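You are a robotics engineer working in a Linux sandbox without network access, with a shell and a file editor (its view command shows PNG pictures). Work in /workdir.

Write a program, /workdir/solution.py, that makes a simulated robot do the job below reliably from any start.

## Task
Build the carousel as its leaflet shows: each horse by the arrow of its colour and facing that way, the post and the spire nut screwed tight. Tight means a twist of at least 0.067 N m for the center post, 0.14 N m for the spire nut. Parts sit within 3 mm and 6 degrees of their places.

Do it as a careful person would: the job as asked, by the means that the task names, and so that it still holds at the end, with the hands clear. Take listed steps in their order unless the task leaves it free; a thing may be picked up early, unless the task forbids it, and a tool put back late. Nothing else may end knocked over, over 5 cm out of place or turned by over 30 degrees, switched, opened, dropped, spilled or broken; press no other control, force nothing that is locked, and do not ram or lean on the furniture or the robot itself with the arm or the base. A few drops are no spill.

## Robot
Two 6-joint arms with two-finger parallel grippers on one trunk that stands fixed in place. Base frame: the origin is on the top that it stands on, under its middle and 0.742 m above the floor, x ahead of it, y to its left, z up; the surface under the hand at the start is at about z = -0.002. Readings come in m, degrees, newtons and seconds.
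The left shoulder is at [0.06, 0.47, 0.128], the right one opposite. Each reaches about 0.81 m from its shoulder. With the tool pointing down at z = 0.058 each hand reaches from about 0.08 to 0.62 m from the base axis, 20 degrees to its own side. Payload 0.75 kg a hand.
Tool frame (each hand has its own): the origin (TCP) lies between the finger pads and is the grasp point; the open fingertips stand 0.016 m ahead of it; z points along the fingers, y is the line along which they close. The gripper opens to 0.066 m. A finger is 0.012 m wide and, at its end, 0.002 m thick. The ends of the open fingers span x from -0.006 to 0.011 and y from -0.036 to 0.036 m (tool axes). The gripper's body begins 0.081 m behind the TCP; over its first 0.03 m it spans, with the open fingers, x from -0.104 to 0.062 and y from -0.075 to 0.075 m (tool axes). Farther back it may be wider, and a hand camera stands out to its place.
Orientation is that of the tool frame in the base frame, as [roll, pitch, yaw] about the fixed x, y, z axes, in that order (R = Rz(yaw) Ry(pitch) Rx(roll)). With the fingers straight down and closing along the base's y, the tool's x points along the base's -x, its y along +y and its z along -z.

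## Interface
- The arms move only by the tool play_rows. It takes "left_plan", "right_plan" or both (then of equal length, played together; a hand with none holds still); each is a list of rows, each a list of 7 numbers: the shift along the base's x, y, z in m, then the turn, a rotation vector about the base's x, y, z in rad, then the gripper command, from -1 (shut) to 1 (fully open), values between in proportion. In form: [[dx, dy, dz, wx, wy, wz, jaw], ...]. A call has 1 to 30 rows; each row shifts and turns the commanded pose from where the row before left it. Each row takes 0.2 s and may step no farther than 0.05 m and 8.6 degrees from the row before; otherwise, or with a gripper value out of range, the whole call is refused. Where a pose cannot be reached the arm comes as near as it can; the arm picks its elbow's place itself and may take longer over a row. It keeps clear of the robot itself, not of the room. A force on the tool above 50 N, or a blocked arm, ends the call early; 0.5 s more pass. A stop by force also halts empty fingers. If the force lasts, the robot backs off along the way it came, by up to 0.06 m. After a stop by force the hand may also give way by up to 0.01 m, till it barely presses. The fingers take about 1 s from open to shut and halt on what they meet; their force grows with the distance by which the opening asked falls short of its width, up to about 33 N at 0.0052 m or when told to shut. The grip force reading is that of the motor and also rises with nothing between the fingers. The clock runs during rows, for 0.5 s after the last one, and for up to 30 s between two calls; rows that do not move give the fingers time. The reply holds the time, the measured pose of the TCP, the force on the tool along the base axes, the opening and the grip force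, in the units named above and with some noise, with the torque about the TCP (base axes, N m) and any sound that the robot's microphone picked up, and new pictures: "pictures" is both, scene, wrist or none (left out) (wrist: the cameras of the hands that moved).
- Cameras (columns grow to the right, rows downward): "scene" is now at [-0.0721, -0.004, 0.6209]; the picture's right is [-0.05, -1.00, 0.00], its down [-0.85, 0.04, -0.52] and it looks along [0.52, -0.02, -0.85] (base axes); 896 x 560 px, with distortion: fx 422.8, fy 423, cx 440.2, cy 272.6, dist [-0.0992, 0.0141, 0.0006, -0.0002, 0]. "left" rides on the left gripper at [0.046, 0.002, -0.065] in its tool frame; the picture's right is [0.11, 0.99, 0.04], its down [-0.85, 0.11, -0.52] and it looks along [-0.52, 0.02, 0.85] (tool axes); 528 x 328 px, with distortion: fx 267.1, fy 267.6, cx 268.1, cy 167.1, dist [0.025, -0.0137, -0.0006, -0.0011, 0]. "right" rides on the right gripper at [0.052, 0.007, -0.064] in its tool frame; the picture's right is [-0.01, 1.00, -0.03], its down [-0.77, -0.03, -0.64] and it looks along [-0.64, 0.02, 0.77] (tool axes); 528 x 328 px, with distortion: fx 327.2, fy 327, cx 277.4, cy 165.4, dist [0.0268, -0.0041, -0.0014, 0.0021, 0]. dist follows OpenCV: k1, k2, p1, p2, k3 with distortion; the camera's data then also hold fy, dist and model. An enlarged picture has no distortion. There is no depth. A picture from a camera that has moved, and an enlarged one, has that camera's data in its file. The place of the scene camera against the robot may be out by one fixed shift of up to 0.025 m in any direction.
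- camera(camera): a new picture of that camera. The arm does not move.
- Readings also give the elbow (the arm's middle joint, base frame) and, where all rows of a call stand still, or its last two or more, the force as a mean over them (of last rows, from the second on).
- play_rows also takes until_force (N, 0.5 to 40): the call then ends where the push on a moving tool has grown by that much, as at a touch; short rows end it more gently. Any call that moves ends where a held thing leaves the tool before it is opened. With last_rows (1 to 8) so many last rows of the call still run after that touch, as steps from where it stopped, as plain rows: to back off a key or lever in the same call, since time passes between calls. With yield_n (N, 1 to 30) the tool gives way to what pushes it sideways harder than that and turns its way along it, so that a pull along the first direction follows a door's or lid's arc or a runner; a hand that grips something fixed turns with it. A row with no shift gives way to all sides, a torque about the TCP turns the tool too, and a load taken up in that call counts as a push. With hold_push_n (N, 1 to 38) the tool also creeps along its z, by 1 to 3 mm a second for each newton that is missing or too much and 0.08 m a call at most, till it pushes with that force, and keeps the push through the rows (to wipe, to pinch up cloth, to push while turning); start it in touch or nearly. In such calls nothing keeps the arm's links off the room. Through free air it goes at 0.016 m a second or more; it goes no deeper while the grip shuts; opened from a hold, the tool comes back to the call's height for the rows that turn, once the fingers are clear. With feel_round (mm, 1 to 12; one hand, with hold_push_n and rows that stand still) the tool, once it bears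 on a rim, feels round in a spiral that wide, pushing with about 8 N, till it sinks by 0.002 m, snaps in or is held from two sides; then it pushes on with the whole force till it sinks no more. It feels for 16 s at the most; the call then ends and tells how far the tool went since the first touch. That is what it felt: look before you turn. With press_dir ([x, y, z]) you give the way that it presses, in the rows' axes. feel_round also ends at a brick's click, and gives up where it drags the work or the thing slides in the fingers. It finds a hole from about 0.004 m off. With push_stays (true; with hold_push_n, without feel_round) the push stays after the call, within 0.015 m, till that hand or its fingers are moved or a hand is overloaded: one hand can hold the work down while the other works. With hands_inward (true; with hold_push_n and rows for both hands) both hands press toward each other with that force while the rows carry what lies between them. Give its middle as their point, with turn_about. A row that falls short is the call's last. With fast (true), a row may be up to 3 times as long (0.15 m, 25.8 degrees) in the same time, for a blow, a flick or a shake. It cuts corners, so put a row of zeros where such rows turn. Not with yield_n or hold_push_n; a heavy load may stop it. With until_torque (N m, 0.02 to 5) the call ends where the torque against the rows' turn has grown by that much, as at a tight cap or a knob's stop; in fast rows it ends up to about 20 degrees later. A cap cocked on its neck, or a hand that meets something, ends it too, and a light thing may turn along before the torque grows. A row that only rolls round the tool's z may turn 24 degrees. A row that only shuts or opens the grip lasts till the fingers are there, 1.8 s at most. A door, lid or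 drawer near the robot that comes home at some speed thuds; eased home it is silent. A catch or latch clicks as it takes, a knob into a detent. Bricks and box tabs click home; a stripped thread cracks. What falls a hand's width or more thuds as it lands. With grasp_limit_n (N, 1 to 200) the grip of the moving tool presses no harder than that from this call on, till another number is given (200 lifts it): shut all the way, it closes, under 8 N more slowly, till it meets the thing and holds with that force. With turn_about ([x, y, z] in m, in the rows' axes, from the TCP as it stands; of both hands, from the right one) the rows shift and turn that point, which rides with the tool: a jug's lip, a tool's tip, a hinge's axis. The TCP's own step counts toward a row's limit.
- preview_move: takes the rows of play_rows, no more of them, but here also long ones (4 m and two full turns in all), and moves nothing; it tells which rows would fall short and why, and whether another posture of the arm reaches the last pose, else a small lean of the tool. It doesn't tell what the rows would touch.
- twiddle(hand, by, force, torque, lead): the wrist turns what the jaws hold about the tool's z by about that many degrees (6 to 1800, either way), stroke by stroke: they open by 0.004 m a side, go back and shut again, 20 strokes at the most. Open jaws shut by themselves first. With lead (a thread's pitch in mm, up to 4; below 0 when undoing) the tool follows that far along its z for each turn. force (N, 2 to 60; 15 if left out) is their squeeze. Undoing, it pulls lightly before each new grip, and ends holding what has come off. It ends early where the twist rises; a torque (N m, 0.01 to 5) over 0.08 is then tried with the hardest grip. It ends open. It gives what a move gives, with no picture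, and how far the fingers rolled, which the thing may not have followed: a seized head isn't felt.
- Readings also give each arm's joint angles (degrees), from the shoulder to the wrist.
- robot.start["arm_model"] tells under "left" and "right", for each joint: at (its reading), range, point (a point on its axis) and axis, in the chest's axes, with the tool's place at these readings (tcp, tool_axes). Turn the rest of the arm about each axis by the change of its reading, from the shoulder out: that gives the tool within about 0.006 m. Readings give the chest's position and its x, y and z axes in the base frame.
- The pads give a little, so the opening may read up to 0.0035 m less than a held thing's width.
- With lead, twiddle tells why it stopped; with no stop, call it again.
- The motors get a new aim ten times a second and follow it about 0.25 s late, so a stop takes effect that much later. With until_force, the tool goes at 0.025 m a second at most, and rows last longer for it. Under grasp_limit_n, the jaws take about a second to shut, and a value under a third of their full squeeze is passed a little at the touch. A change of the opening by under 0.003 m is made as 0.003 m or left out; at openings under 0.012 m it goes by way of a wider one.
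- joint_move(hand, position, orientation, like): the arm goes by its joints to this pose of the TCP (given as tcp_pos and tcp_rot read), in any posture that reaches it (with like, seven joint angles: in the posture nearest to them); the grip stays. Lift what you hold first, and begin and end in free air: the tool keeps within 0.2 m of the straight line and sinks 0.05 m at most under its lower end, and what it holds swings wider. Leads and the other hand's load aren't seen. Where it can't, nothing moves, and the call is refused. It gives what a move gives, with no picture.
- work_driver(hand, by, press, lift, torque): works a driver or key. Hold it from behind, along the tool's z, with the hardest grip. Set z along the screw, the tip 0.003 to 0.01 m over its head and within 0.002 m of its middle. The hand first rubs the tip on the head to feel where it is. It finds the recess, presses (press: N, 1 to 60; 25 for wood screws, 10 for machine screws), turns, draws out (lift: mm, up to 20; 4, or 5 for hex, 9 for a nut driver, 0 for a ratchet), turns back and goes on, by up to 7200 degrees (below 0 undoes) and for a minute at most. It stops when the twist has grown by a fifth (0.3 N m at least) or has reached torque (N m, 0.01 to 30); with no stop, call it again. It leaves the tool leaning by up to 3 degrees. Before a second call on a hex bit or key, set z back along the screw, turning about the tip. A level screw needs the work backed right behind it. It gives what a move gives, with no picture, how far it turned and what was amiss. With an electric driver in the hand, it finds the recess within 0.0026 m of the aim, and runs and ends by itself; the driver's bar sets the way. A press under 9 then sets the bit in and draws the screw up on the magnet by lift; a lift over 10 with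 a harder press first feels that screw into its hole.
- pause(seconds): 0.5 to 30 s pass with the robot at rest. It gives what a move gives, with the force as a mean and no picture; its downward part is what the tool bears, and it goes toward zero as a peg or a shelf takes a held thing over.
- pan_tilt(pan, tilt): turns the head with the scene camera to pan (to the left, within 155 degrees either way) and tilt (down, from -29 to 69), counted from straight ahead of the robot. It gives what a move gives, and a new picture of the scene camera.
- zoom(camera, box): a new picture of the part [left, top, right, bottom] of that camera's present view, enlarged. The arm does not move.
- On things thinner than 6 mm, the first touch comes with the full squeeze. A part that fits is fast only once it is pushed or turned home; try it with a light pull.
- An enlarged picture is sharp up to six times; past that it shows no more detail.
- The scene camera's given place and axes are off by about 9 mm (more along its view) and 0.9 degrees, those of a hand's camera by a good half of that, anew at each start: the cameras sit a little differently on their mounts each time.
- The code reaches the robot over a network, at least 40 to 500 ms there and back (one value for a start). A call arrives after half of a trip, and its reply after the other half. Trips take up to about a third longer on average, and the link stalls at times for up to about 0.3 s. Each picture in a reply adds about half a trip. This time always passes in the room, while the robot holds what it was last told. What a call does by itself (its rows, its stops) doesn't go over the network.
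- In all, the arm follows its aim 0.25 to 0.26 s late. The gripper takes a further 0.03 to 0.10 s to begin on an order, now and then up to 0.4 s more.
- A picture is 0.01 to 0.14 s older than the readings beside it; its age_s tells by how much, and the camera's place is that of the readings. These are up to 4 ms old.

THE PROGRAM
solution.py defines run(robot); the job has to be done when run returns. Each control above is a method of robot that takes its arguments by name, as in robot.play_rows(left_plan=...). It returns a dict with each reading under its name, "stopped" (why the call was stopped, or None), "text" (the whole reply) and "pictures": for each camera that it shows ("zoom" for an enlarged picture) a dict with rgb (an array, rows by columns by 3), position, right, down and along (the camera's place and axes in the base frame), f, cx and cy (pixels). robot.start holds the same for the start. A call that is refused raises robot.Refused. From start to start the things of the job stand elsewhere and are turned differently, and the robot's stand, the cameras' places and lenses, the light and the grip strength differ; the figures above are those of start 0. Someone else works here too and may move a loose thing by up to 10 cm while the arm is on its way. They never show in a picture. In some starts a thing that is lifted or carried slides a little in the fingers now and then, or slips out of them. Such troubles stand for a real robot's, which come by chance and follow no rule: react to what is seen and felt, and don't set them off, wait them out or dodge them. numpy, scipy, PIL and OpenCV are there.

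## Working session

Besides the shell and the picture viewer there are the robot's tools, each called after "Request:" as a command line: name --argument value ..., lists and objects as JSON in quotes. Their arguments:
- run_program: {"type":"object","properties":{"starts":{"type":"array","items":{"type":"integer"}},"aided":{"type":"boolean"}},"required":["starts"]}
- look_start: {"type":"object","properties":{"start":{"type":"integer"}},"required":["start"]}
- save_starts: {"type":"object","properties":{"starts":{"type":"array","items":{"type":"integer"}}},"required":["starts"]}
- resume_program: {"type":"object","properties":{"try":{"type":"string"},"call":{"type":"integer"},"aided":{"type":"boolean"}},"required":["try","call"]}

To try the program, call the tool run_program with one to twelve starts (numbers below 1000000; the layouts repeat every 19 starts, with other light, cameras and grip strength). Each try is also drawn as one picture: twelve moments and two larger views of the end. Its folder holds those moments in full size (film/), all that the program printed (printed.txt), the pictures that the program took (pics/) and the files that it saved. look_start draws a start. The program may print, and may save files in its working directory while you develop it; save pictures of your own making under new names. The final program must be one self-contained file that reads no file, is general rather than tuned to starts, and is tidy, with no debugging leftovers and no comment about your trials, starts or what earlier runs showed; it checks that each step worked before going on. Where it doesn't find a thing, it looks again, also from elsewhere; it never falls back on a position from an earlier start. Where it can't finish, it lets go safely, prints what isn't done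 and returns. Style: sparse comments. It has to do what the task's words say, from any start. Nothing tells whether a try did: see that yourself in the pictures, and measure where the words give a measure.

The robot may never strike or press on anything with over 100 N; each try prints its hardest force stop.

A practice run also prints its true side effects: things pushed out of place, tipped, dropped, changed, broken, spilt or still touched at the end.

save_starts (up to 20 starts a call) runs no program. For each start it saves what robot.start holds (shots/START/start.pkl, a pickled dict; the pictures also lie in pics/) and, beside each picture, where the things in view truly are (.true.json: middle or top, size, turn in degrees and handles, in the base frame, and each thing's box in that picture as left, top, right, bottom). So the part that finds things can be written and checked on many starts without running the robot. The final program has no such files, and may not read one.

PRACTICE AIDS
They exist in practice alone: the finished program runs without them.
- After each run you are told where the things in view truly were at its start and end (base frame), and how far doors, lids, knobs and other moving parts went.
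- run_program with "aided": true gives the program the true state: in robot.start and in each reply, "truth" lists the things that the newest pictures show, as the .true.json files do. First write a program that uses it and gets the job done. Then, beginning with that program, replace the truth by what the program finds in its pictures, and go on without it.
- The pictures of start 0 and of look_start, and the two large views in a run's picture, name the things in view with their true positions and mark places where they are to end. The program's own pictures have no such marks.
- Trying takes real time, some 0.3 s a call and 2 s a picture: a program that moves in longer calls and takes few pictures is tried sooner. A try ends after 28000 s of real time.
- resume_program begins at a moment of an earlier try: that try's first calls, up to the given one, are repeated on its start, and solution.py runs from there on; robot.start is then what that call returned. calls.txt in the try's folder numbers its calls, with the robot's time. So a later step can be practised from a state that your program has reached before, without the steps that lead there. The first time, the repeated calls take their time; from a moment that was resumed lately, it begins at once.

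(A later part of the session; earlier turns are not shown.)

```bash
cd /workdir && wc -l src/* *.py && cat src/a_geom.py src/b_view.py src/c_shape.py
```

```text
   186 src/a_geom.py
    86 src/b_view.py
   117 src/c_shape.py
   161 src/e_fit.py
   187 src/f_arm.py
   155 src/g_room.py
    87 src/h_kit.py
    91 src/i_bench.py
   105 src/j_calib.py
    78 src/x_dev.py
    51 dev.py
    25 e.py
    11 e_cal.py
    61 e_lib.py
    10 fv.py
    12 mont.py
  1339 solution.py
     6 sub.py
    15 t.py
    12 t1.py
    33 t2.py
     7 wire.py
  2835 total
import itertools

import cv2
import numpy as np
from scipy import ndimage
from scipy.linalg import block_diag
from scipy.optimize import least_squares, linear_sum_assignment
from scipy.sparse.csgraph import dijkstra
from scipy.spatial.transform import Rotation

DEG = np.pi / 180
MM = 1e-3
X, Y, Z = np.eye(3)


class Mishap(Exception):
    """A step didn't go as planned."""


# ---------------------------------------------------------------- geometry

def unit(v):
    v = np.asarray(v, float)
    return v / np.maximum(np.linalg.norm(v, axis=-1, keepdims=True), 1e-12)


def norm(v):
    return np.linalg.norm(v, axis=-1)


def wrap(a):
    return (a + np.pi) % (2 * np.pi) - np.pi


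def rot(v):
    return cv2.Rodrigues(np.asarray(v, float))[0]


def rotvec(R):
    return Rotation.from_matrix(R).as_rotvec()


def rz(a):
    c, s = np.cos(a), np.sin(a)
    return np.array([[c, -s, 0], [s, c, 0], [0, 0, 1.]])


def ry(a):
    c, s = np.cos(a), np.sin(a)
    return np.array([[c, 0, s], [0, 1., 0], [-s, 0, c]])


def heading(a):
    return np.array([np.cos(a), np.sin(a), 0.])


def pose(R=None, p=(0, 0, 0)):
    T = np.eye(4)
    if R is not None:
        T[:3, :3] = R
    T[:3, 3] = p
    return T


def inv(T):
    return pose(T[:3, :3].T, -T[:3, :3].T @ T[:3, 3])


def apply(T, P):
    return np.asarray(P, float) @ T[:3, :3].T + T[:3, 3]


def shifted(T, d):
    return pose(T[:3, :3], T[:3, 3] + d)


def nudged(T, x):
    """T shifted by x[:3] and turned about its own origin by x[3:6]."""
    return pose(rot(x[3:6]) @ T[:3, :3], T[:3, 3] + x[:3])


def offset(A, B):
    """The nudge that takes A to B."""
    return np.r_[B[:3, 3] - A[:3, 3], rotvec(B[:3, :3] @ A[:3, :3].T)]


def turned(T, v, about):
    R = rot(v)
    return pose(R, about - R @ about) @ T


def swing(a, b):
    """The shortest turn, as a rotation vector, from direction a to direction b."""
    c = np.cross(a, b)
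    return unit(c) * np.arctan2(norm(c), np.dot(a, b))


def between(a, b, count):
    return [a + (b - a) * t for t in np.arange(1, count + 1) / count]


def yaw_of(T):
    return np.arctan2(T[1, 0], T[0, 0])


def tilt_of(T):
    return np.arccos(np.clip(T[2, 2], -1, 1))


# ---------------------------------------------------------------- kinematics

class Kinematics:
    """A six-joint arm with a spherical wrist, measured from the robot's own arm model."""
    JOINTS = [0, 1, 3, 4, 5, 6]

    def __init__(self, start, side):
        model = start["arm_model"][side]
        points = np.array(model["point"]) + [0, 0, round(start["chest position"][2], 3)]
        mirror = np.sign(model["axis"][0][2])
        self.signs = np.array([mirror, 1, 1, mirror, 1, mirror])
        self.limits = np.array(model["range"])[self.JOINTS] * DEG
        self.shoulder = points[1]
        self.upper = norm(points[3] - points[1])
        self.bend = swing(Z, points[3] - points[1]) @ model["axis"][1] - model["at"][1] * DEG
        self.fore = norm(points[5] - points[3])
        self.hand = norm(np.subtract(model["tcp"], model["point"][5]))

    def chain(self, q):
        """Elbow, wrist and tool pose."""
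        R = rz(q[0])
        elbow = self.shoulder + R @ ry(q[1] + self.bend)[:, 2] * self.upper
        R = R @ ry(q[1] + q[2])
        wrist = elbow + R[:, 2] * self.fore
        R = R @ rz(q[3]) @ ry(q[4]) @ rz(q[5])
        return elbow, wrist, pose(R, wrist + R[:, 2] * self.hand)

    def fk(self, q):
        return self.chain(q)[2]

    def jacobian(self, q, point):
        """How a point of the hand shifts and turns with each joint."""
        elbow, wrist, T = self.chain(q)
        across, fore = heading(q[0] + np.pi / 2), unit(wrist - elbow)
        axes = np.array([Z, across, across, fore, rot(q[3] * fore) @ across, T[:3, 2]])
        levers = apply(T, point) - [self.shoulder, self.shoulder, elbow, wrist, wrist, wrist]
        return np.c_[np.cross(axes, levers), axes].T

    def weight(self, q):
        """The torque of the arm's own weight on each joint, roughly."""
        elbow, wrist, T = self.chain(q)
        out, across = heading(q[0]), heading(q[0] + np.pi / 2)
        hand = .78 * T[:3, 2] - .08 * T[:3, 0]
        fore = hand + 11.9 * (wrist - elbow)
        upper = fore + 20.7 * (elbow - self.shoulder)
        a, b = hand @ out, hand @ across
        return np.array([0, upper @ out, fore @ out, -b * np.sin(q[1] + q[2]),
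                         a * np.cos(q[3]) + b * np.sin(q[3]) * np.cos(q[1] + q[2]), .08 * T[2, 1]])

    def ik(self, T):
        """Joint angles for a tool pose, with the elbow up and the wrist bent forward, or None."""
        w = T[:3, 3] - T[:3, 2] * self.hand - self.shoulder
        d = norm(w)
        c = (d * d - self.upper ** 2 - self.fore ** 2) / (2 * self.upper * self.fore)
        if not -1 < c < 1:
            return None
        fold = np.arccos(c)
        lean = np.arccos(w[2] / d) - np.arctan2(self.fore * np.sin(fold), self.upper + self.fore * c)
        q0, q1, q2 = np.arctan2(w[1], w[0]), lean - self.bend, fold + self.bend
        M = (rz(q0) @ ry(q1 + q2)).T @ T[:3, :3]
        return np.array([q0, q1, q2, np.arctan2(M[1, 2], M[0, 2]), tilt_of(M), np.arctan2(M[2, 1], -M[2, 0])])

    def joints(self, reply, side):
        """Joint angles from a reply, refined by its finer readings of the tool and the elbow."""
        q0 = np.array(reply[side + "_joint angles"])[self.JOINTS] * DEG * self.signs
        R = Rotation.from_euler("xyz", reply[side + "_tcp_rot"], degrees=True).as_matrix()
        T = pose(R, reply[side + "_tcp_pos"])

        def misfit(q):
            elbow, _, tool = self.chain(q)
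            d = offset(T, tool)
            return np.r_[(q - q0) / (.03 * DEG), d[:3] / 5e-5, d[3:] / (.03 * DEG),
                         (elbow - reply[side + "_elbow"]) / 5e-5]

        r = misfit(q0)
        J = np.array([(misfit(q0 + 1e-5 * e) - r) / 1e-5 for e in np.eye(6)]).T
        return q0 - np.linalg.lstsq(J, r, rcond=None)[0]


# ---------------------------------------------------------------- pictures

class View:
    """A picture with its lens and the pose T of its camera (x right, y down, z along)."""
    slack = .05 * MM

    def __init__(self, picture):
        self.rgb = np.ascontiguousarray(picture["rgb"])
        self.size = np.array(self.rgb.shape[1::-1])
        self.f = np.array([picture["f"], picture.get("fy", picture["f"])])
        self.c = np.array([picture["cx"], picture["cy"]]) - .5
        self.dist = np.array(picture.get("dist", np.zeros(5)), float)
        u, _, vt = np.linalg.svd(np.column_stack([picture[k] for k in ("right", "down", "along")]))
        self.told = pose(u @ vt, picture["position"])
        self.T = self.told

    @property
    def eye(self):
        return self.T[:3, 3]

    def project(self, P, T=None):
        P = apply(inv(self.T if T is None else T), P)
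        xy = P[..., :2] / np.maximum(P[..., 2:], 1e-3)
        if self.dist.any():
            k1, k2, p1, p2, k3 = self.dist
            x, y = xy[..., 0], xy[..., 1]
            r = np.minimum(x * x + y * y, 2.5)
            g = 1 + r * (k1 + r * (k2 + r * k3))
            xy = np.stack([x * g + 2 * p1 * x * y + p2 * (r + 2 * x * x),
                           y * g + 2 * p2 * x * y + p1 * (r + 2 * y * y)], -1)
        return xy * self.f + self.c

    def rays(self, px):
        px = np.asarray(px, float)
        xy = ((px - self.c) / self.f).reshape(-1, 1, 2)
        if self.dist.any():
            xy = cv2.undistortPointsIter(xy, np.eye(3), self.dist, None, None, (3, 30, 1e-7))
        return unit(np.c_[xy[:, 0], np.ones(len(xy))] @ self.T[:3, :3].T).reshape(px.shape[:-1] + (3,))

    def on_level(self, px, z):
        d = self.rays(px)
        return self.eye + d * ((z - self.eye[2]) / np.minimum(d[..., 2], -1e-3))[..., None]

    def inside(self, px, margin=0):
        return np.all((px >= margin) & (px <= self.size - 1 - margin), -1)

    def sample(self, px, image=None):
        image = self.rgb if image is None else image
        px = np.asarray(px, np.float32)
        flat = px.reshape(-1, 2)
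        grid = np.resize(flat, (-(-len(flat) // 256), 256, 2))
        out = cv2.remap(image, grid, None, cv2.INTER_LINEAR, borderMode=cv2.BORDER_REPLICATE)
        return out.reshape(-1, *image.shape[2:])[:len(flat)].reshape(px.shape[:-1] + image.shape[2:]).astype(np.float32)


class Camera:
    def __init__(self, robot, name, arm=None):
        self.robot, self.name, self.arm = robot, name, arm
        self.lens = View(robot.start["pictures"][name])
        self.fix = np.eye(4)

    @property
    def T(self):
        return self.arm.T @ self.arm.mount if self.arm else self.lens.told @ self.fix

    def covers(self, P, margin=0):
        return (apply(inv(self.T), P)[..., 2] > .02) & self.lens.inside(self.lens.project(P, self.T), margin)

    def shot(self, points=None, margin=0):
        """A new picture, enlarged to the points and a margin round them if there are any."""
        zoom = 1
        if points is not None:
            T, size = self.T, self.lens.size
            px = self.lens.project(np.reshape(points, (-1, 1, 3)) + margin * np.vstack([T[:3, :2].T, -T[:3, :2].T]), T)
            low, high = np.clip([px.min((0, 1)), px.max((0, 1))], 0, size)
            zoom = min(*size / (high - low + 1), 6)
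        if zoom < 1.15:
            reply = self.robot.camera(camera=self.name)
        else:
            low = np.clip((low + high - size / zoom) / 2, 0, size - size / zoom)
            reply = self.robot.zoom(camera=self.name, box=[int(v) for v in (*low, *low + size / zoom)])
        view = View(*reply["pictures"].values())
        view.T, view.camera = self.T, self
        return view


# ---------------------------------------------------------------- shapes and their edges

class Lathe:
    """A solid of revolution. The profile (radius, height) runs from below, round the outside, to the top."""

    def __init__(self, profile, step=2., rings=None, lines=(), rough=.15):
        self.profile = np.array(profile, float)
        self.step, self.rough = step, rough
        self.rings = range(1, len(profile) - 1) if rings is None else rings
        self.lines = lines
        self.T = np.eye(4)
        d = np.diff(self.profile, axis=0)
        self.normals = unit(np.c_[d[:, 1], -d[:, 0]])

    def edges(self, eye):
        circles = [(*self.profile[i], self.normals[max(i - 1, 0):i + 1]) for i in self.rings]
        for r, z, normals in circles + [(r, z, [(1, 0)]) for r, z in self.lines]:
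            a = np.linspace(0, 2 * np.pi, int(np.clip(2 * np.pi * r / self.step, 20, 90)), endpoint=False)
            out = np.c_[np.cos(a), np.sin(a), 0 * a]
            P = r * out + z * Z
            facing = np.max([np.sum((n[0] * out + n[1] * Z) * unit(eye - P), 1) for n in normals], 0) > .03
            yield P[facing], np.cross(Z, out)[facing]
        for a, b, n in zip(self.profile, self.profile[1:], self.normals):
            c = (n[0] * a[0] - n[1] * (eye[2] - a[1])) / (n[0] * norm(eye[:2]) + 1e-9)
            if n[0] > .05 and abs(c) < .95 and norm(b - a) > 1.5:
                count = int(np.clip(norm(b - a) / self.step, 3, 30))
                rs, zs = (a + np.outer((np.arange(count) + .5) / count, b - a)).T
                for sign in (-1, 1):
                    out = heading(np.arctan2(eye[1], eye[0]) + sign * np.arccos(c))
                    P = np.outer(rs, out) + np.outer(zs, Z)
                    yield P, np.tile(unit(P[-1] - P[0]), (count, 1))

    def depth(self, P):
        """Roughly how deep the points lie inside; below zero outside."""
        best = np.full(P.shape[:-1], -1e3)
        r, z = np.hypot(P[..., 0], P[..., 1]), P[..., 2]
        for a, b, n in zip(self.profile, self.profile[1:], self.normals):
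            if n[0] > .05:
                side = (a[0] - r) * n[0] + (a[1] - z) * n[1]
                best = np.maximum(best, np.minimum(side, np.minimum(z - a[1], b[1] - z) + .1))
        return best


class Block:
    def __init__(self, low, high, step=2., rough=.2):
        self.mid, self.half = np.add(low, high) / 2, np.subtract(high, low) / 2
        self.step, self.rough = step, rough
        self.T = np.eye(4)

    def edges(self, eye):
        for i, a, b in itertools.product(range(3), (-1, 1), (-1, 1)):
            u, v, w = np.roll(np.eye(3), -i, 0)
            mid = self.mid + (a * v + b * w) * self.half
            count = int(2 * self.half[i] / self.step)
            if count > 1 and max(a * v @ unit(eye - mid), b * w @ unit(eye - mid)) > .05:
                t = (2 * np.arange(count) + 1) / count - 1
                yield mid + np.outer(t * self.half[i], u), np.tile(u, (count, 1))

    def depth(self, P):
        return np.min(self.half - np.abs(P - self.mid), -1)


class Outline:
    """A flat figure on a top face."""
    depth = None
    rough = .15

    def __init__(self, corners, step=2.):
        self.corners = np.c_[corners, np.zeros(len(corners))]
        self.step = step
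        self.T = np.eye(4)

    def edges(self, eye):
        for a, b in zip(self.corners, np.roll(self.corners, -1, 0)):
            count = max(1, int(norm(b - a) / self.step))
            if eye[2] > 0:
                yield a + np.outer((np.arange(count) + 1) / (count + 1), b - a), np.tile(unit(b - a), (count, 1))


def placed(piece, T):
    twin = object.__new__(type(piece))
    twin.__dict__.update(piece.__dict__, T=T @ piece.T)
    return twin


def limb(a, b, radii, y=0, rings=(), rough=.6):
    """A round piece from a to b, both given as (x, z)."""
    a, b = np.array([a[0], y, a[1]]), np.array([b[0], y, b[1]])
    profile = [(0, 0), *zip(radii, np.linspace(0, norm(b - a), len(radii))), (0, norm(b - a))]
    return placed(Lathe(profile, 2., rings, rough=rough), pose(rot(swing(Z, b - a)), a))


class Shape:
    """Pieces in the kit's nominal millimetres, each true to its 'rough'. Shape.mm is such a millimetre in metres."""
    mm = MM

    def __init__(self, *pieces):
        self.pieces = pieces

    def depth(self, T, P):
        local = apply(inv(T), P) / self.mm
        return self.mm * np.max([p.depth(apply(inv(p.T), local)) for p in self.pieces if p.depth], 0)

    def hides(self, T, P, eye):
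        steps = np.r_[.7, 1.5, 2.5, np.arange(4, 30, 2.), np.arange(30, 200, 4.)] * MM
        return self.depth(T, P[:, None] + steps[:, None] * unit(eye - P)[:, None]).max(1) > .15 * MM

    def edges(self, T, eye):
        """Visible edge points, their tangents and their roughness, in the shape's own frame."""
        local = apply(inv(T), eye) / self.mm
        found = [(apply(p.T, P), D @ p.T[:3, :3].T, np.full(len(P), p.rough))
                 for p in self.pieces for P, D in p.edges(apply(inv(p.T), local))]
        P, D, rough = (np.concatenate(a) for a in zip(*found))
        seen = ~self.hides(np.eye(4), P * self.mm, local * self.mm)
        return P[seen] * self.mm, D[seen], rough[seen] * self.mm
```

```bash
cd /workdir && cat src/e_fit.py src/f_arm.py
```

```text
# ---------------------------------------------------------------- fitting shapes to pictures

class Sight:
    """The edges of one shape as one view should show them."""

    def __init__(self, shape, T, view, hidden=None):
        self.view = view
        P, D, rough = shape.edges(T, view.eye)
        keep = view.inside(view.project(apply(T, P)), 3) & (apply(inv(view.T) @ T, P)[:, 2] > .02)
        if hidden and keep.any():
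            keep[keep] = ~hidden(apply(T, P[keep]), view)
        self.P, self.D, self.rough = P[keep], D[keep], rough[keep]
        self.px_per_m = view.f[0] / max(norm(apply(T, P.mean(0)) - view.eye), .02) if len(P) else 1.

    def lay(self, T):
        px = self.view.project(apply(T, self.P))
        along = unit(self.view.project(apply(T, self.P + 1e-4 * self.D)) - px)
        return px, along[:, ::-1] * [1, -1]

    def probe(self, T, reach):
        """Collect the picture's edges that cross each point's normal within reach pixels."""
        self.px, self.n = self.lay(T)
        t = np.arange(-np.ceil(reach) - 1, np.ceil(reach) + 1.1, .5)
        e = edge_strength(self.view.sample(self.px[:, None] + t[:, None] * self.n[:, None], gradients(self.view)),
                          self.n[:, None])
        a, b, c = e[:, :-2], e[:, 1:-1], e[:, 2:]
        peak = (b > a) & (b >= c) & (b > .4 * ndimage.maximum_filter1d(b, 13, axis=1))
        best = np.argsort(-b * peak, 1)[:, :4]
        place = t[1:-1] + .25 * (a - c) / np.minimum(a - 2 * b + c, -1e-9) * peak
        self.at = np.take_along_axis(place, best, 1)
        self.clear = np.take_along_axis(clearness(b) * peak, best, 1)

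    def pull(self, T, sigma):
        """Each point's distance to its likely edge, the weight of that, and its change with a nudge of T."""
        W = apply(T, self.P)
        px = self.view.project(W)
        r = self.at - np.sum((px - self.px) * self.n, 1)[:, None]
        w = self.clear * np.exp(-.5 * (r / sigma) ** 2)
        total = w.sum(1) + 1e-9
        g = np.stack([np.sum((self.view.project(W + 1e-5 * e) - px) * self.n, 1) / 1e-5 for e in np.eye(3)], 1)
        return (w * r).sum(1) / total, np.minimum(total, 1), np.c_[g, np.cross(W - T[:3, 3], g)]


def gradients(view, shrink=1):
    """The colour structure tensor of a view, in units of its grain."""
    cache = view.__dict__.setdefault("tensors", {})
    if shrink not in cache:
        image = np.sqrt(view.rgb.astype(np.float32) + 8)
        if shrink > 1:
            image = cv2.resize(image, None, fx=1 / shrink, fy=1 / shrink, interpolation=cv2.INTER_AREA)
        image = cv2.GaussianBlur(image, (0, 0), .7)
        image = 2 * image - image.mean(2, keepdims=True)
        gx, gy = cv2.Scharr(image, -1, 1, 0) / 32, cv2.Scharr(image, -1, 0, 1) / 32
        tensor = np.dstack([(gx * gx).sum(2), (gx * gy).sum(2), (gy * gy).sum(2)])
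        cache[shrink] = tensor / np.float32(np.median(tensor[..., 0] + tensor[..., 2]) + .03 ** 2)
    return cache[shrink]


def edge_strength(tensor, n):
    x, y = n[..., 0], n[..., 1]
    across = tensor[..., 0] * x * x + 2 * tensor[..., 1] * x * y + tensor[..., 2] * y * y
    return np.sqrt(np.maximum(across - 2.5 * (tensor[..., 0] + tensor[..., 2] - across), 0))


def clearness(strength):
    return strength ** 3 / (strength ** 3 + 2.5 ** 3)


def edge_maps(view, shrink):
    """For twelve directions, how clearly an edge of that direction runs near each pixel."""
    cache = view.__dict__.setdefault("maps", {})
    if shrink not in cache:
        maps = []
        for i in range(12):
            e = edge_strength(gradients(view, shrink), heading(i * np.pi / 12).astype(np.float32))
            e = cv2.GaussianBlur(clearness(e / 1.5), (0, 0), 1)
            maps.append(e - .7 * cv2.GaussianBlur(e, (0, 0), 5))
        cache[shrink] = np.array(maps)
    return cache[shrink]


def slide(sight, T, reach, shrink):
    """Scores of the shape's outline shifted over the picture by up to reach shrunk pixels."""
    maps = edge_maps(sight.view, shrink)
    px, n = sight.lay(T)
    bins = np.round(np.arctan2(n[:, 1], n[:, 0]) * 12 / np.pi).astype(int) % 12
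    score = np.zeros((2 * reach + 1,) * 2, np.float32)
    for (x, y), k in zip(np.round((px + .5) / shrink - .5).astype(int) - reach, bins):
        part = maps[k, max(y, 0):max(y + 2 * reach + 1, 0), max(x, 0):max(x + 2 * reach + 1, 0)]
        score[max(-y, 0):, max(-x, 0):][:part.shape[0], :part.shape[1]] += part
    return score / max(len(px), 1)


def stiffness(shift, turn, axes=np.eye(3)):
    """Inverse covariance of a nudge from its standard deviations along the given axes."""
    A = np.kron(np.eye(2), axes)
    return A @ np.diag(np.r_[np.ones(3) * shift, np.ones(3) * turn] ** -2.) @ A.T


class Fit:
    """The pose of a shape that suits its edges in the views, and a prior belief, best.

    Each view may be out of place by about its slack; shifts tells by how much the shape seems moved in it."""

    def __init__(self, shape, T, views, prior, reach=2 * MM, hidden=None, start=None):
        self.T = T if start is None else start
        self.shifts = np.zeros((len(views), 3))
        belief = block_diag(prior, *[np.eye(3) / v.slack ** 2 for v in views])
        for stages in ((1, .5), (.2, 0)):
            self.sights = [Sight(shape, shifted(self.T, d), v, hidden) for v, d in zip(views, self.shifts)]
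            used = [(i, s) for i, s in enumerate(self.sights) if len(s.P) > 5]
            for stage in stages:
                for i, s in used:
                    s.wide = np.maximum(np.maximum(stage * reach / 2, s.rough) * s.px_per_m, 1.2)
                    s.probe(shifted(self.T, self.shifts[i]), 2.5 * s.wide.max())
                for k in (1, 1, .8, .7, .7):
                    H, g = belief.copy(), belief @ np.r_[offset(self.T, T), -self.shifts.ravel()]
                    for i, s in used:
                        r, s.weight, J = s.pull(shifted(self.T, self.shifts[i]), k * s.wide[:, None])
                        J, columns = np.c_[J, J[:, :3]], np.r_[0:6, 6 + 3 * i:9 + 3 * i]
                        W = s.weight / (1 + (s.rough * s.px_per_m) ** 2 + (k * s.wide) ** 2)
                        H[np.ix_(columns, columns)] += J.T @ (J * W[:, None])
                        g[columns] += J.T @ (W * r)
                    step = np.linalg.solve(H, g)
                    self.T, self.shifts = nudged(self.T, step), self.shifts + step[6:].reshape(-1, 3)
        self.spread = np.linalg.inv(H)[:6, :6]
        self.supports = np.array([s.weight.sum() if len(s.P) > 5 else 0. for s in self.sights])
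        self.shares = self.supports / [max(len(s.P), 1) for s in self.sights]
        self.support = self.supports.sum()
        self.share = self.support / max(sum(len(s.P) for s in self.sights), 1)
        d = offset(T, self.T)
        self.strain = d @ prior @ d

    def doubt(self, point=(0, 0, 0)):
        """Standard deviations of a point of the shape along the world's axes."""
        J = np.c_[np.eye(3), np.cross(np.eye(3), self.T[:3, :3] @ point).T]
        return np.sqrt(np.diag(J @ self.spread @ J.T))


def seek(shape, T, view, prior, reach, grain, variants=None, hidden=None, tries=3):
    """Search one view for the shape within reach of T, with edges blurred to grain, and fit the best finds."""
    finds = []
    for V in variants or [T]:
        sight = Sight(shape, V, view, hidden)
        if len(sight.P) > 10:
            shrink = int(np.clip(round(grain * view.f[0] / norm(T[:3, 3] - view.eye)), 1, 8))
            cells = int(reach * sight.px_per_m / shrink) + 1
            score = slide(sight, V, cells, shrink)
            middle = apply(V, sight.P.mean(0))
            peaks = np.argwhere(score == ndimage.maximum_filter(score, 7))
            for y, x in sorted(peaks, key=lambda p: -score[tuple(p)])[:tries]:
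                ray = view.rays(view.project(middle) + (np.array([x, y]) - cells) * shrink)
                across = (np.eye(3) - np.outer(ray, ray)) / (.1 * MM) ** 2
                step = np.linalg.solve(across + prior[:3, :3], across @ (view.eye - middle))
                finds.append((score[y, x], shifted(V, step)))
    finds.sort(key=lambda f: -f[0])
    starts = [V for score, V in finds[:tries] if score >= .7 * finds[0][0]] or [T]
    fits = [Fit(shape, T, [view], prior, 3 * grain, hidden, V) for V in starts]
    return max(fits, key=lambda f: f.share * f.support - .1 * f.strain)


# ---------------------------------------------------------------- an arm

class Arm:
    """Moves in true joint angles. The readings differ from them, and each joint hangs on its aim like on a spring."""
    OPEN = 66 * MM
    SPRING = np.array([1.85, 2.4, 4.4, .6, 1.7, .18]) / DEG
    FRICTION = np.array([.35, 1.4, 1.3, .11, .37, .05])
    SAG = np.array([0, .15, .12, .6, .5, 0]) * DEG
    JITTER = np.array([.08, .16, .3, .12, .2, .17]) * DEG

    def __init__(self, robot, side):
        self.robot, self.side = robot, side
        self.kin = Kinematics(robot.start, side)
        self.errors = np.zeros((3, 6))  # of the camera's mount, of the joints' zeros, and their sag
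        self.aim, self.doubt = np.zeros(6), 1e6
        self.note(robot.start)
        self.find_aim()
        self.bracket = inv(self.kin.fk(self.read)) @ View(robot.start["pictures"][side]).told
        heavy = np.array([0, 1, 1, 0, 0, 0])
        self.drags = np.c_[self.FRICTION, .15 * heavy, -.1 * heavy, np.zeros(6)]
        self.drag_doubts = np.array([np.diag([.3 * f, .05 * h, .05 * h, .1 * f]) ** 2 for f, h in zip(self.FRICTION, heavy)])
        self.opening = self.OPEN
        self.load = None

    def note(self, reply):
        self.reply = reply
        self.read = self.kin.joints(reply, self.side)
        self.gap = reply[self.side + "_finger_gap"]
        wrench = np.r_[reply.get(self.side + "_mean force", reply[self.side + "_force"]), reply[self.side + "_torque"]]
        self.torques = -wrench @ self.kin.jacobian(self.read, -self.kin.hand * Z)

    def find_aim(self):
        """In free air the torques tell where the aim has drifted to."""
        surprise = self.read + self.torques / self.SPRING - self.aim
        self.doubt += max(np.mean((surprise / self.JITTER) ** 2) - 4, 0)
        self.doubt /= self.doubt + 1
        self.aim = self.aim + self.doubt * surprise

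    def true(self, read):
        return read + self.errors[1] + self.errors[2] * self.kin.weight(read)

    def reading(self, q):
        read = q - self.errors[1]
        for _ in range(2):
            read = read + q - self.true(read)
        return read

    @property
    def q(self):
        return self.true(self.read)

    @property
    def T(self):
        return self.kin.fk(self.q)

    @property
    def mount(self):
        return nudged(self.bracket, self.errors[0])

    def solve(self, T, margin=5 * DEG):
        """True joint angles for a pose that keep off the limits, the stretched elbow and the straight wrist."""
        q = self.kin.ik(T)
        if q is None:
            return None
        low, high = self.kin.limits.T.copy()
        low[2], low[4] = self.kin.bend + 8 * DEG + margin, 12 * DEG + margin
        both = np.array([q, q - self.errors[1]])
        return q if np.all((both > low + margin) & (both < high - margin)) else None

    def command(self, aim):
        return self.kin.fk(aim - self.SAG * self.kin.weight(aim))

    def send(self, aims, **options):
        """Play one row for each aim. Returns why the robot stopped, if it did."""
        jaw = float(np.clip(2 * self.opening / self.OPEN - 1, -1, 1))
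        rows, at = [], self.command(self.aim)
        for aim in aims:
            to = self.command(aim)
            step = offset(at, to)
            count = int(max(norm(step[:3]) / .049, norm(step[3:]) / (8.5 * DEG))) + 1
            if np.abs(step[:3]).max() < .08 * MM and np.abs(step[3:]).max() < .02 * DEG:
                step, to = 0 * step, at  # too short to be played, so it goes into the next row
            rows += [(step / count).tolist() + [jaw]] * count
            at = to
        self.doubt += .15 + (np.abs(aims[-1] - self.aim)[:5].max() / (6 * DEG)) ** 2
        self.aim = aims[-1]
        for part in np.array_split(rows, (len(rows) + 29) // 30):
            reply = self.robot.play_rows(**{self.side + "_plan": part.tolist()}, **options)
            if reply["stopped"]:
                break
        self.note(reply)
        if reply["stopped"]:
            self.aim, self.doubt = self.read + self.torques / self.SPRING, 1e3
        return reply["stopped"]

    def drag_terms(self, read, way):
        weight = self.kin.weight(read)
        return np.c_[way, way * np.abs(weight), weight, np.ones(6)]

    def drag(self, read, way):
        """The torques that it takes to move the joints that way through free air."""
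        torques = np.sum(self.drag_terms(read, way) * self.drags, 1)
        return torques + self.load.kind.weight * self.kin.jacobian(read, 0 * Z)[2] if self.load else torques

    def learn_drag(self, way, moved):
        self.drag_doubts[:, 3, 3] += (self.FRICTION * (.03 + .1 * min(norm(moved), 1))) ** 2
        surprise = self.torques - self.drag(self.read, way)
        for j in np.flatnonzero((np.abs(way) > .6) & (way * moved > 2 * self.JITTER)):
            h, P = self.drag_terms(self.read, way)[j], self.drag_doubts[j]
            gain = P @ h / (h @ P @ h + (.2 * self.FRICTION[j]) ** 2)
            self.drags[j] += gain * surprise[j]
            P -= np.outer(gain, h @ P)

    def lead(self, path):
        """Aims that draw the joints along a path against their friction, and the way that each moves at the end."""
        want = np.array([self.read] + [self.reading(q) for q in path])
        slack = (self.drag(self.read, np.ones(6)) - self.drag(self.read, np.zeros(6))) / self.SPRING
        needed = np.tanh(np.ptp(want, axis=0) / (.5 * self.JITTER))
        aims = []
        for a, b in zip(want, want[1:]):
            shaken = .65 * self.JITTER * np.log(np.minimum(len(want), 1 + self.JITTER / (np.abs(b - a) + 1e-9)))
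            way = np.sign(b - a) * needed * np.clip(1 - shaken / slack, 0, 1)  # the jitter helps a slow joint along
            aims += [q + self.drag(q, way) / self.SPRING for q in ([b] if aims else [a, b])]
        return aims, way

    def follow(self, path, free=True):
        """Run through joint angles, a row each."""
        start = self.read
        aims, way = self.lead(path)
        stopped = self.send(aims + 2 * aims[-1:])
        if stopped:
            raise Mishap(f"the {self.side} arm was stopped: {stopped}")
        if free:
            self.find_aim()
            self.learn_drag(way, self.read - start)

    def bearing(self, point):
        """How hard a point of the hand presses down."""
        return (self.drag(self.read, np.ones(6)) - self.torques)[1] / self.kin.jacobian(self.q, point)[2, 1]

    def press(self, point, force, poses=(), **options):
        """Press a point of the hand straight down, and go on through some poses like that."""
        levers = -self.kin.jacobian(self.q, point)[2]
        aims = self.lead([self.q] * 3 + self.path(poses))[0]
        want = [self.read] * 4 + [self.reading(q) for q in self.path(poses)]
        for i, (aim, q) in enumerate(zip(aims, want)):
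            aim[1] = q[1] + self.drag(q, np.ones(6))[1] / self.SPRING[1]
            aim += min(i / 3, 1) * force * levers / self.SPRING
        return self.send(aims + 2 * aims[-1:], **options)

    def sweep(self, corners):
        """Go straight in joint space from corner to corner, easing in and out."""
        path, a = [], self.q
        for b in corners:
            poses = [self.kin.fk(q) for q in [a] + between(a, b, 6)]
            steps = np.array([offset(A, B) for A, B in zip(poses, poses[1:])])
            rows = int(6 * max(norm(steps[:, :3]).max() / .032, norm(steps[:, 3:]).max() / (5.5 * DEG))) + 3
            path += [a + (b - a) * t * t * (3 - 2 * t) for t in between(0, 1, rows)]
            a = b
        self.follow(path)

    def path(self, poses):
        path = [self.solve(T, 0) for T in poses]
        if any(q is None for q in path):
            raise Mishap(f"the {self.side} arm can't reach on")
        return path

    def glide(self, T, pace=6 * MM, free=True):
        """Go along a straight line, by pace each row."""
        A = self.T
        step = offset(A, T)
        rows = int(max(norm(step[:3]), .08 * norm(step[3:])) / pace) + 1
        self.follow(self.path([nudged(A, step * t) for t in between(0, 1, rows)]), free)

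    def settle(self, T, point, across, along, tries=6):
        """Edge a point of the hand up to where it is in pose T, to within so much across and along the vertical."""
        for _ in range(tries):
            miss = apply(T, point) - apply(self.T, point)
            if norm(miss[:2]) < across and abs(miss[2]) < along:
                return
            self.glide(T, 2 * MM)

    def grip(self, opening, force=200):
        self.opening = opening
        self.send([self.aim] * 2, grasp_limit_n=force)
```

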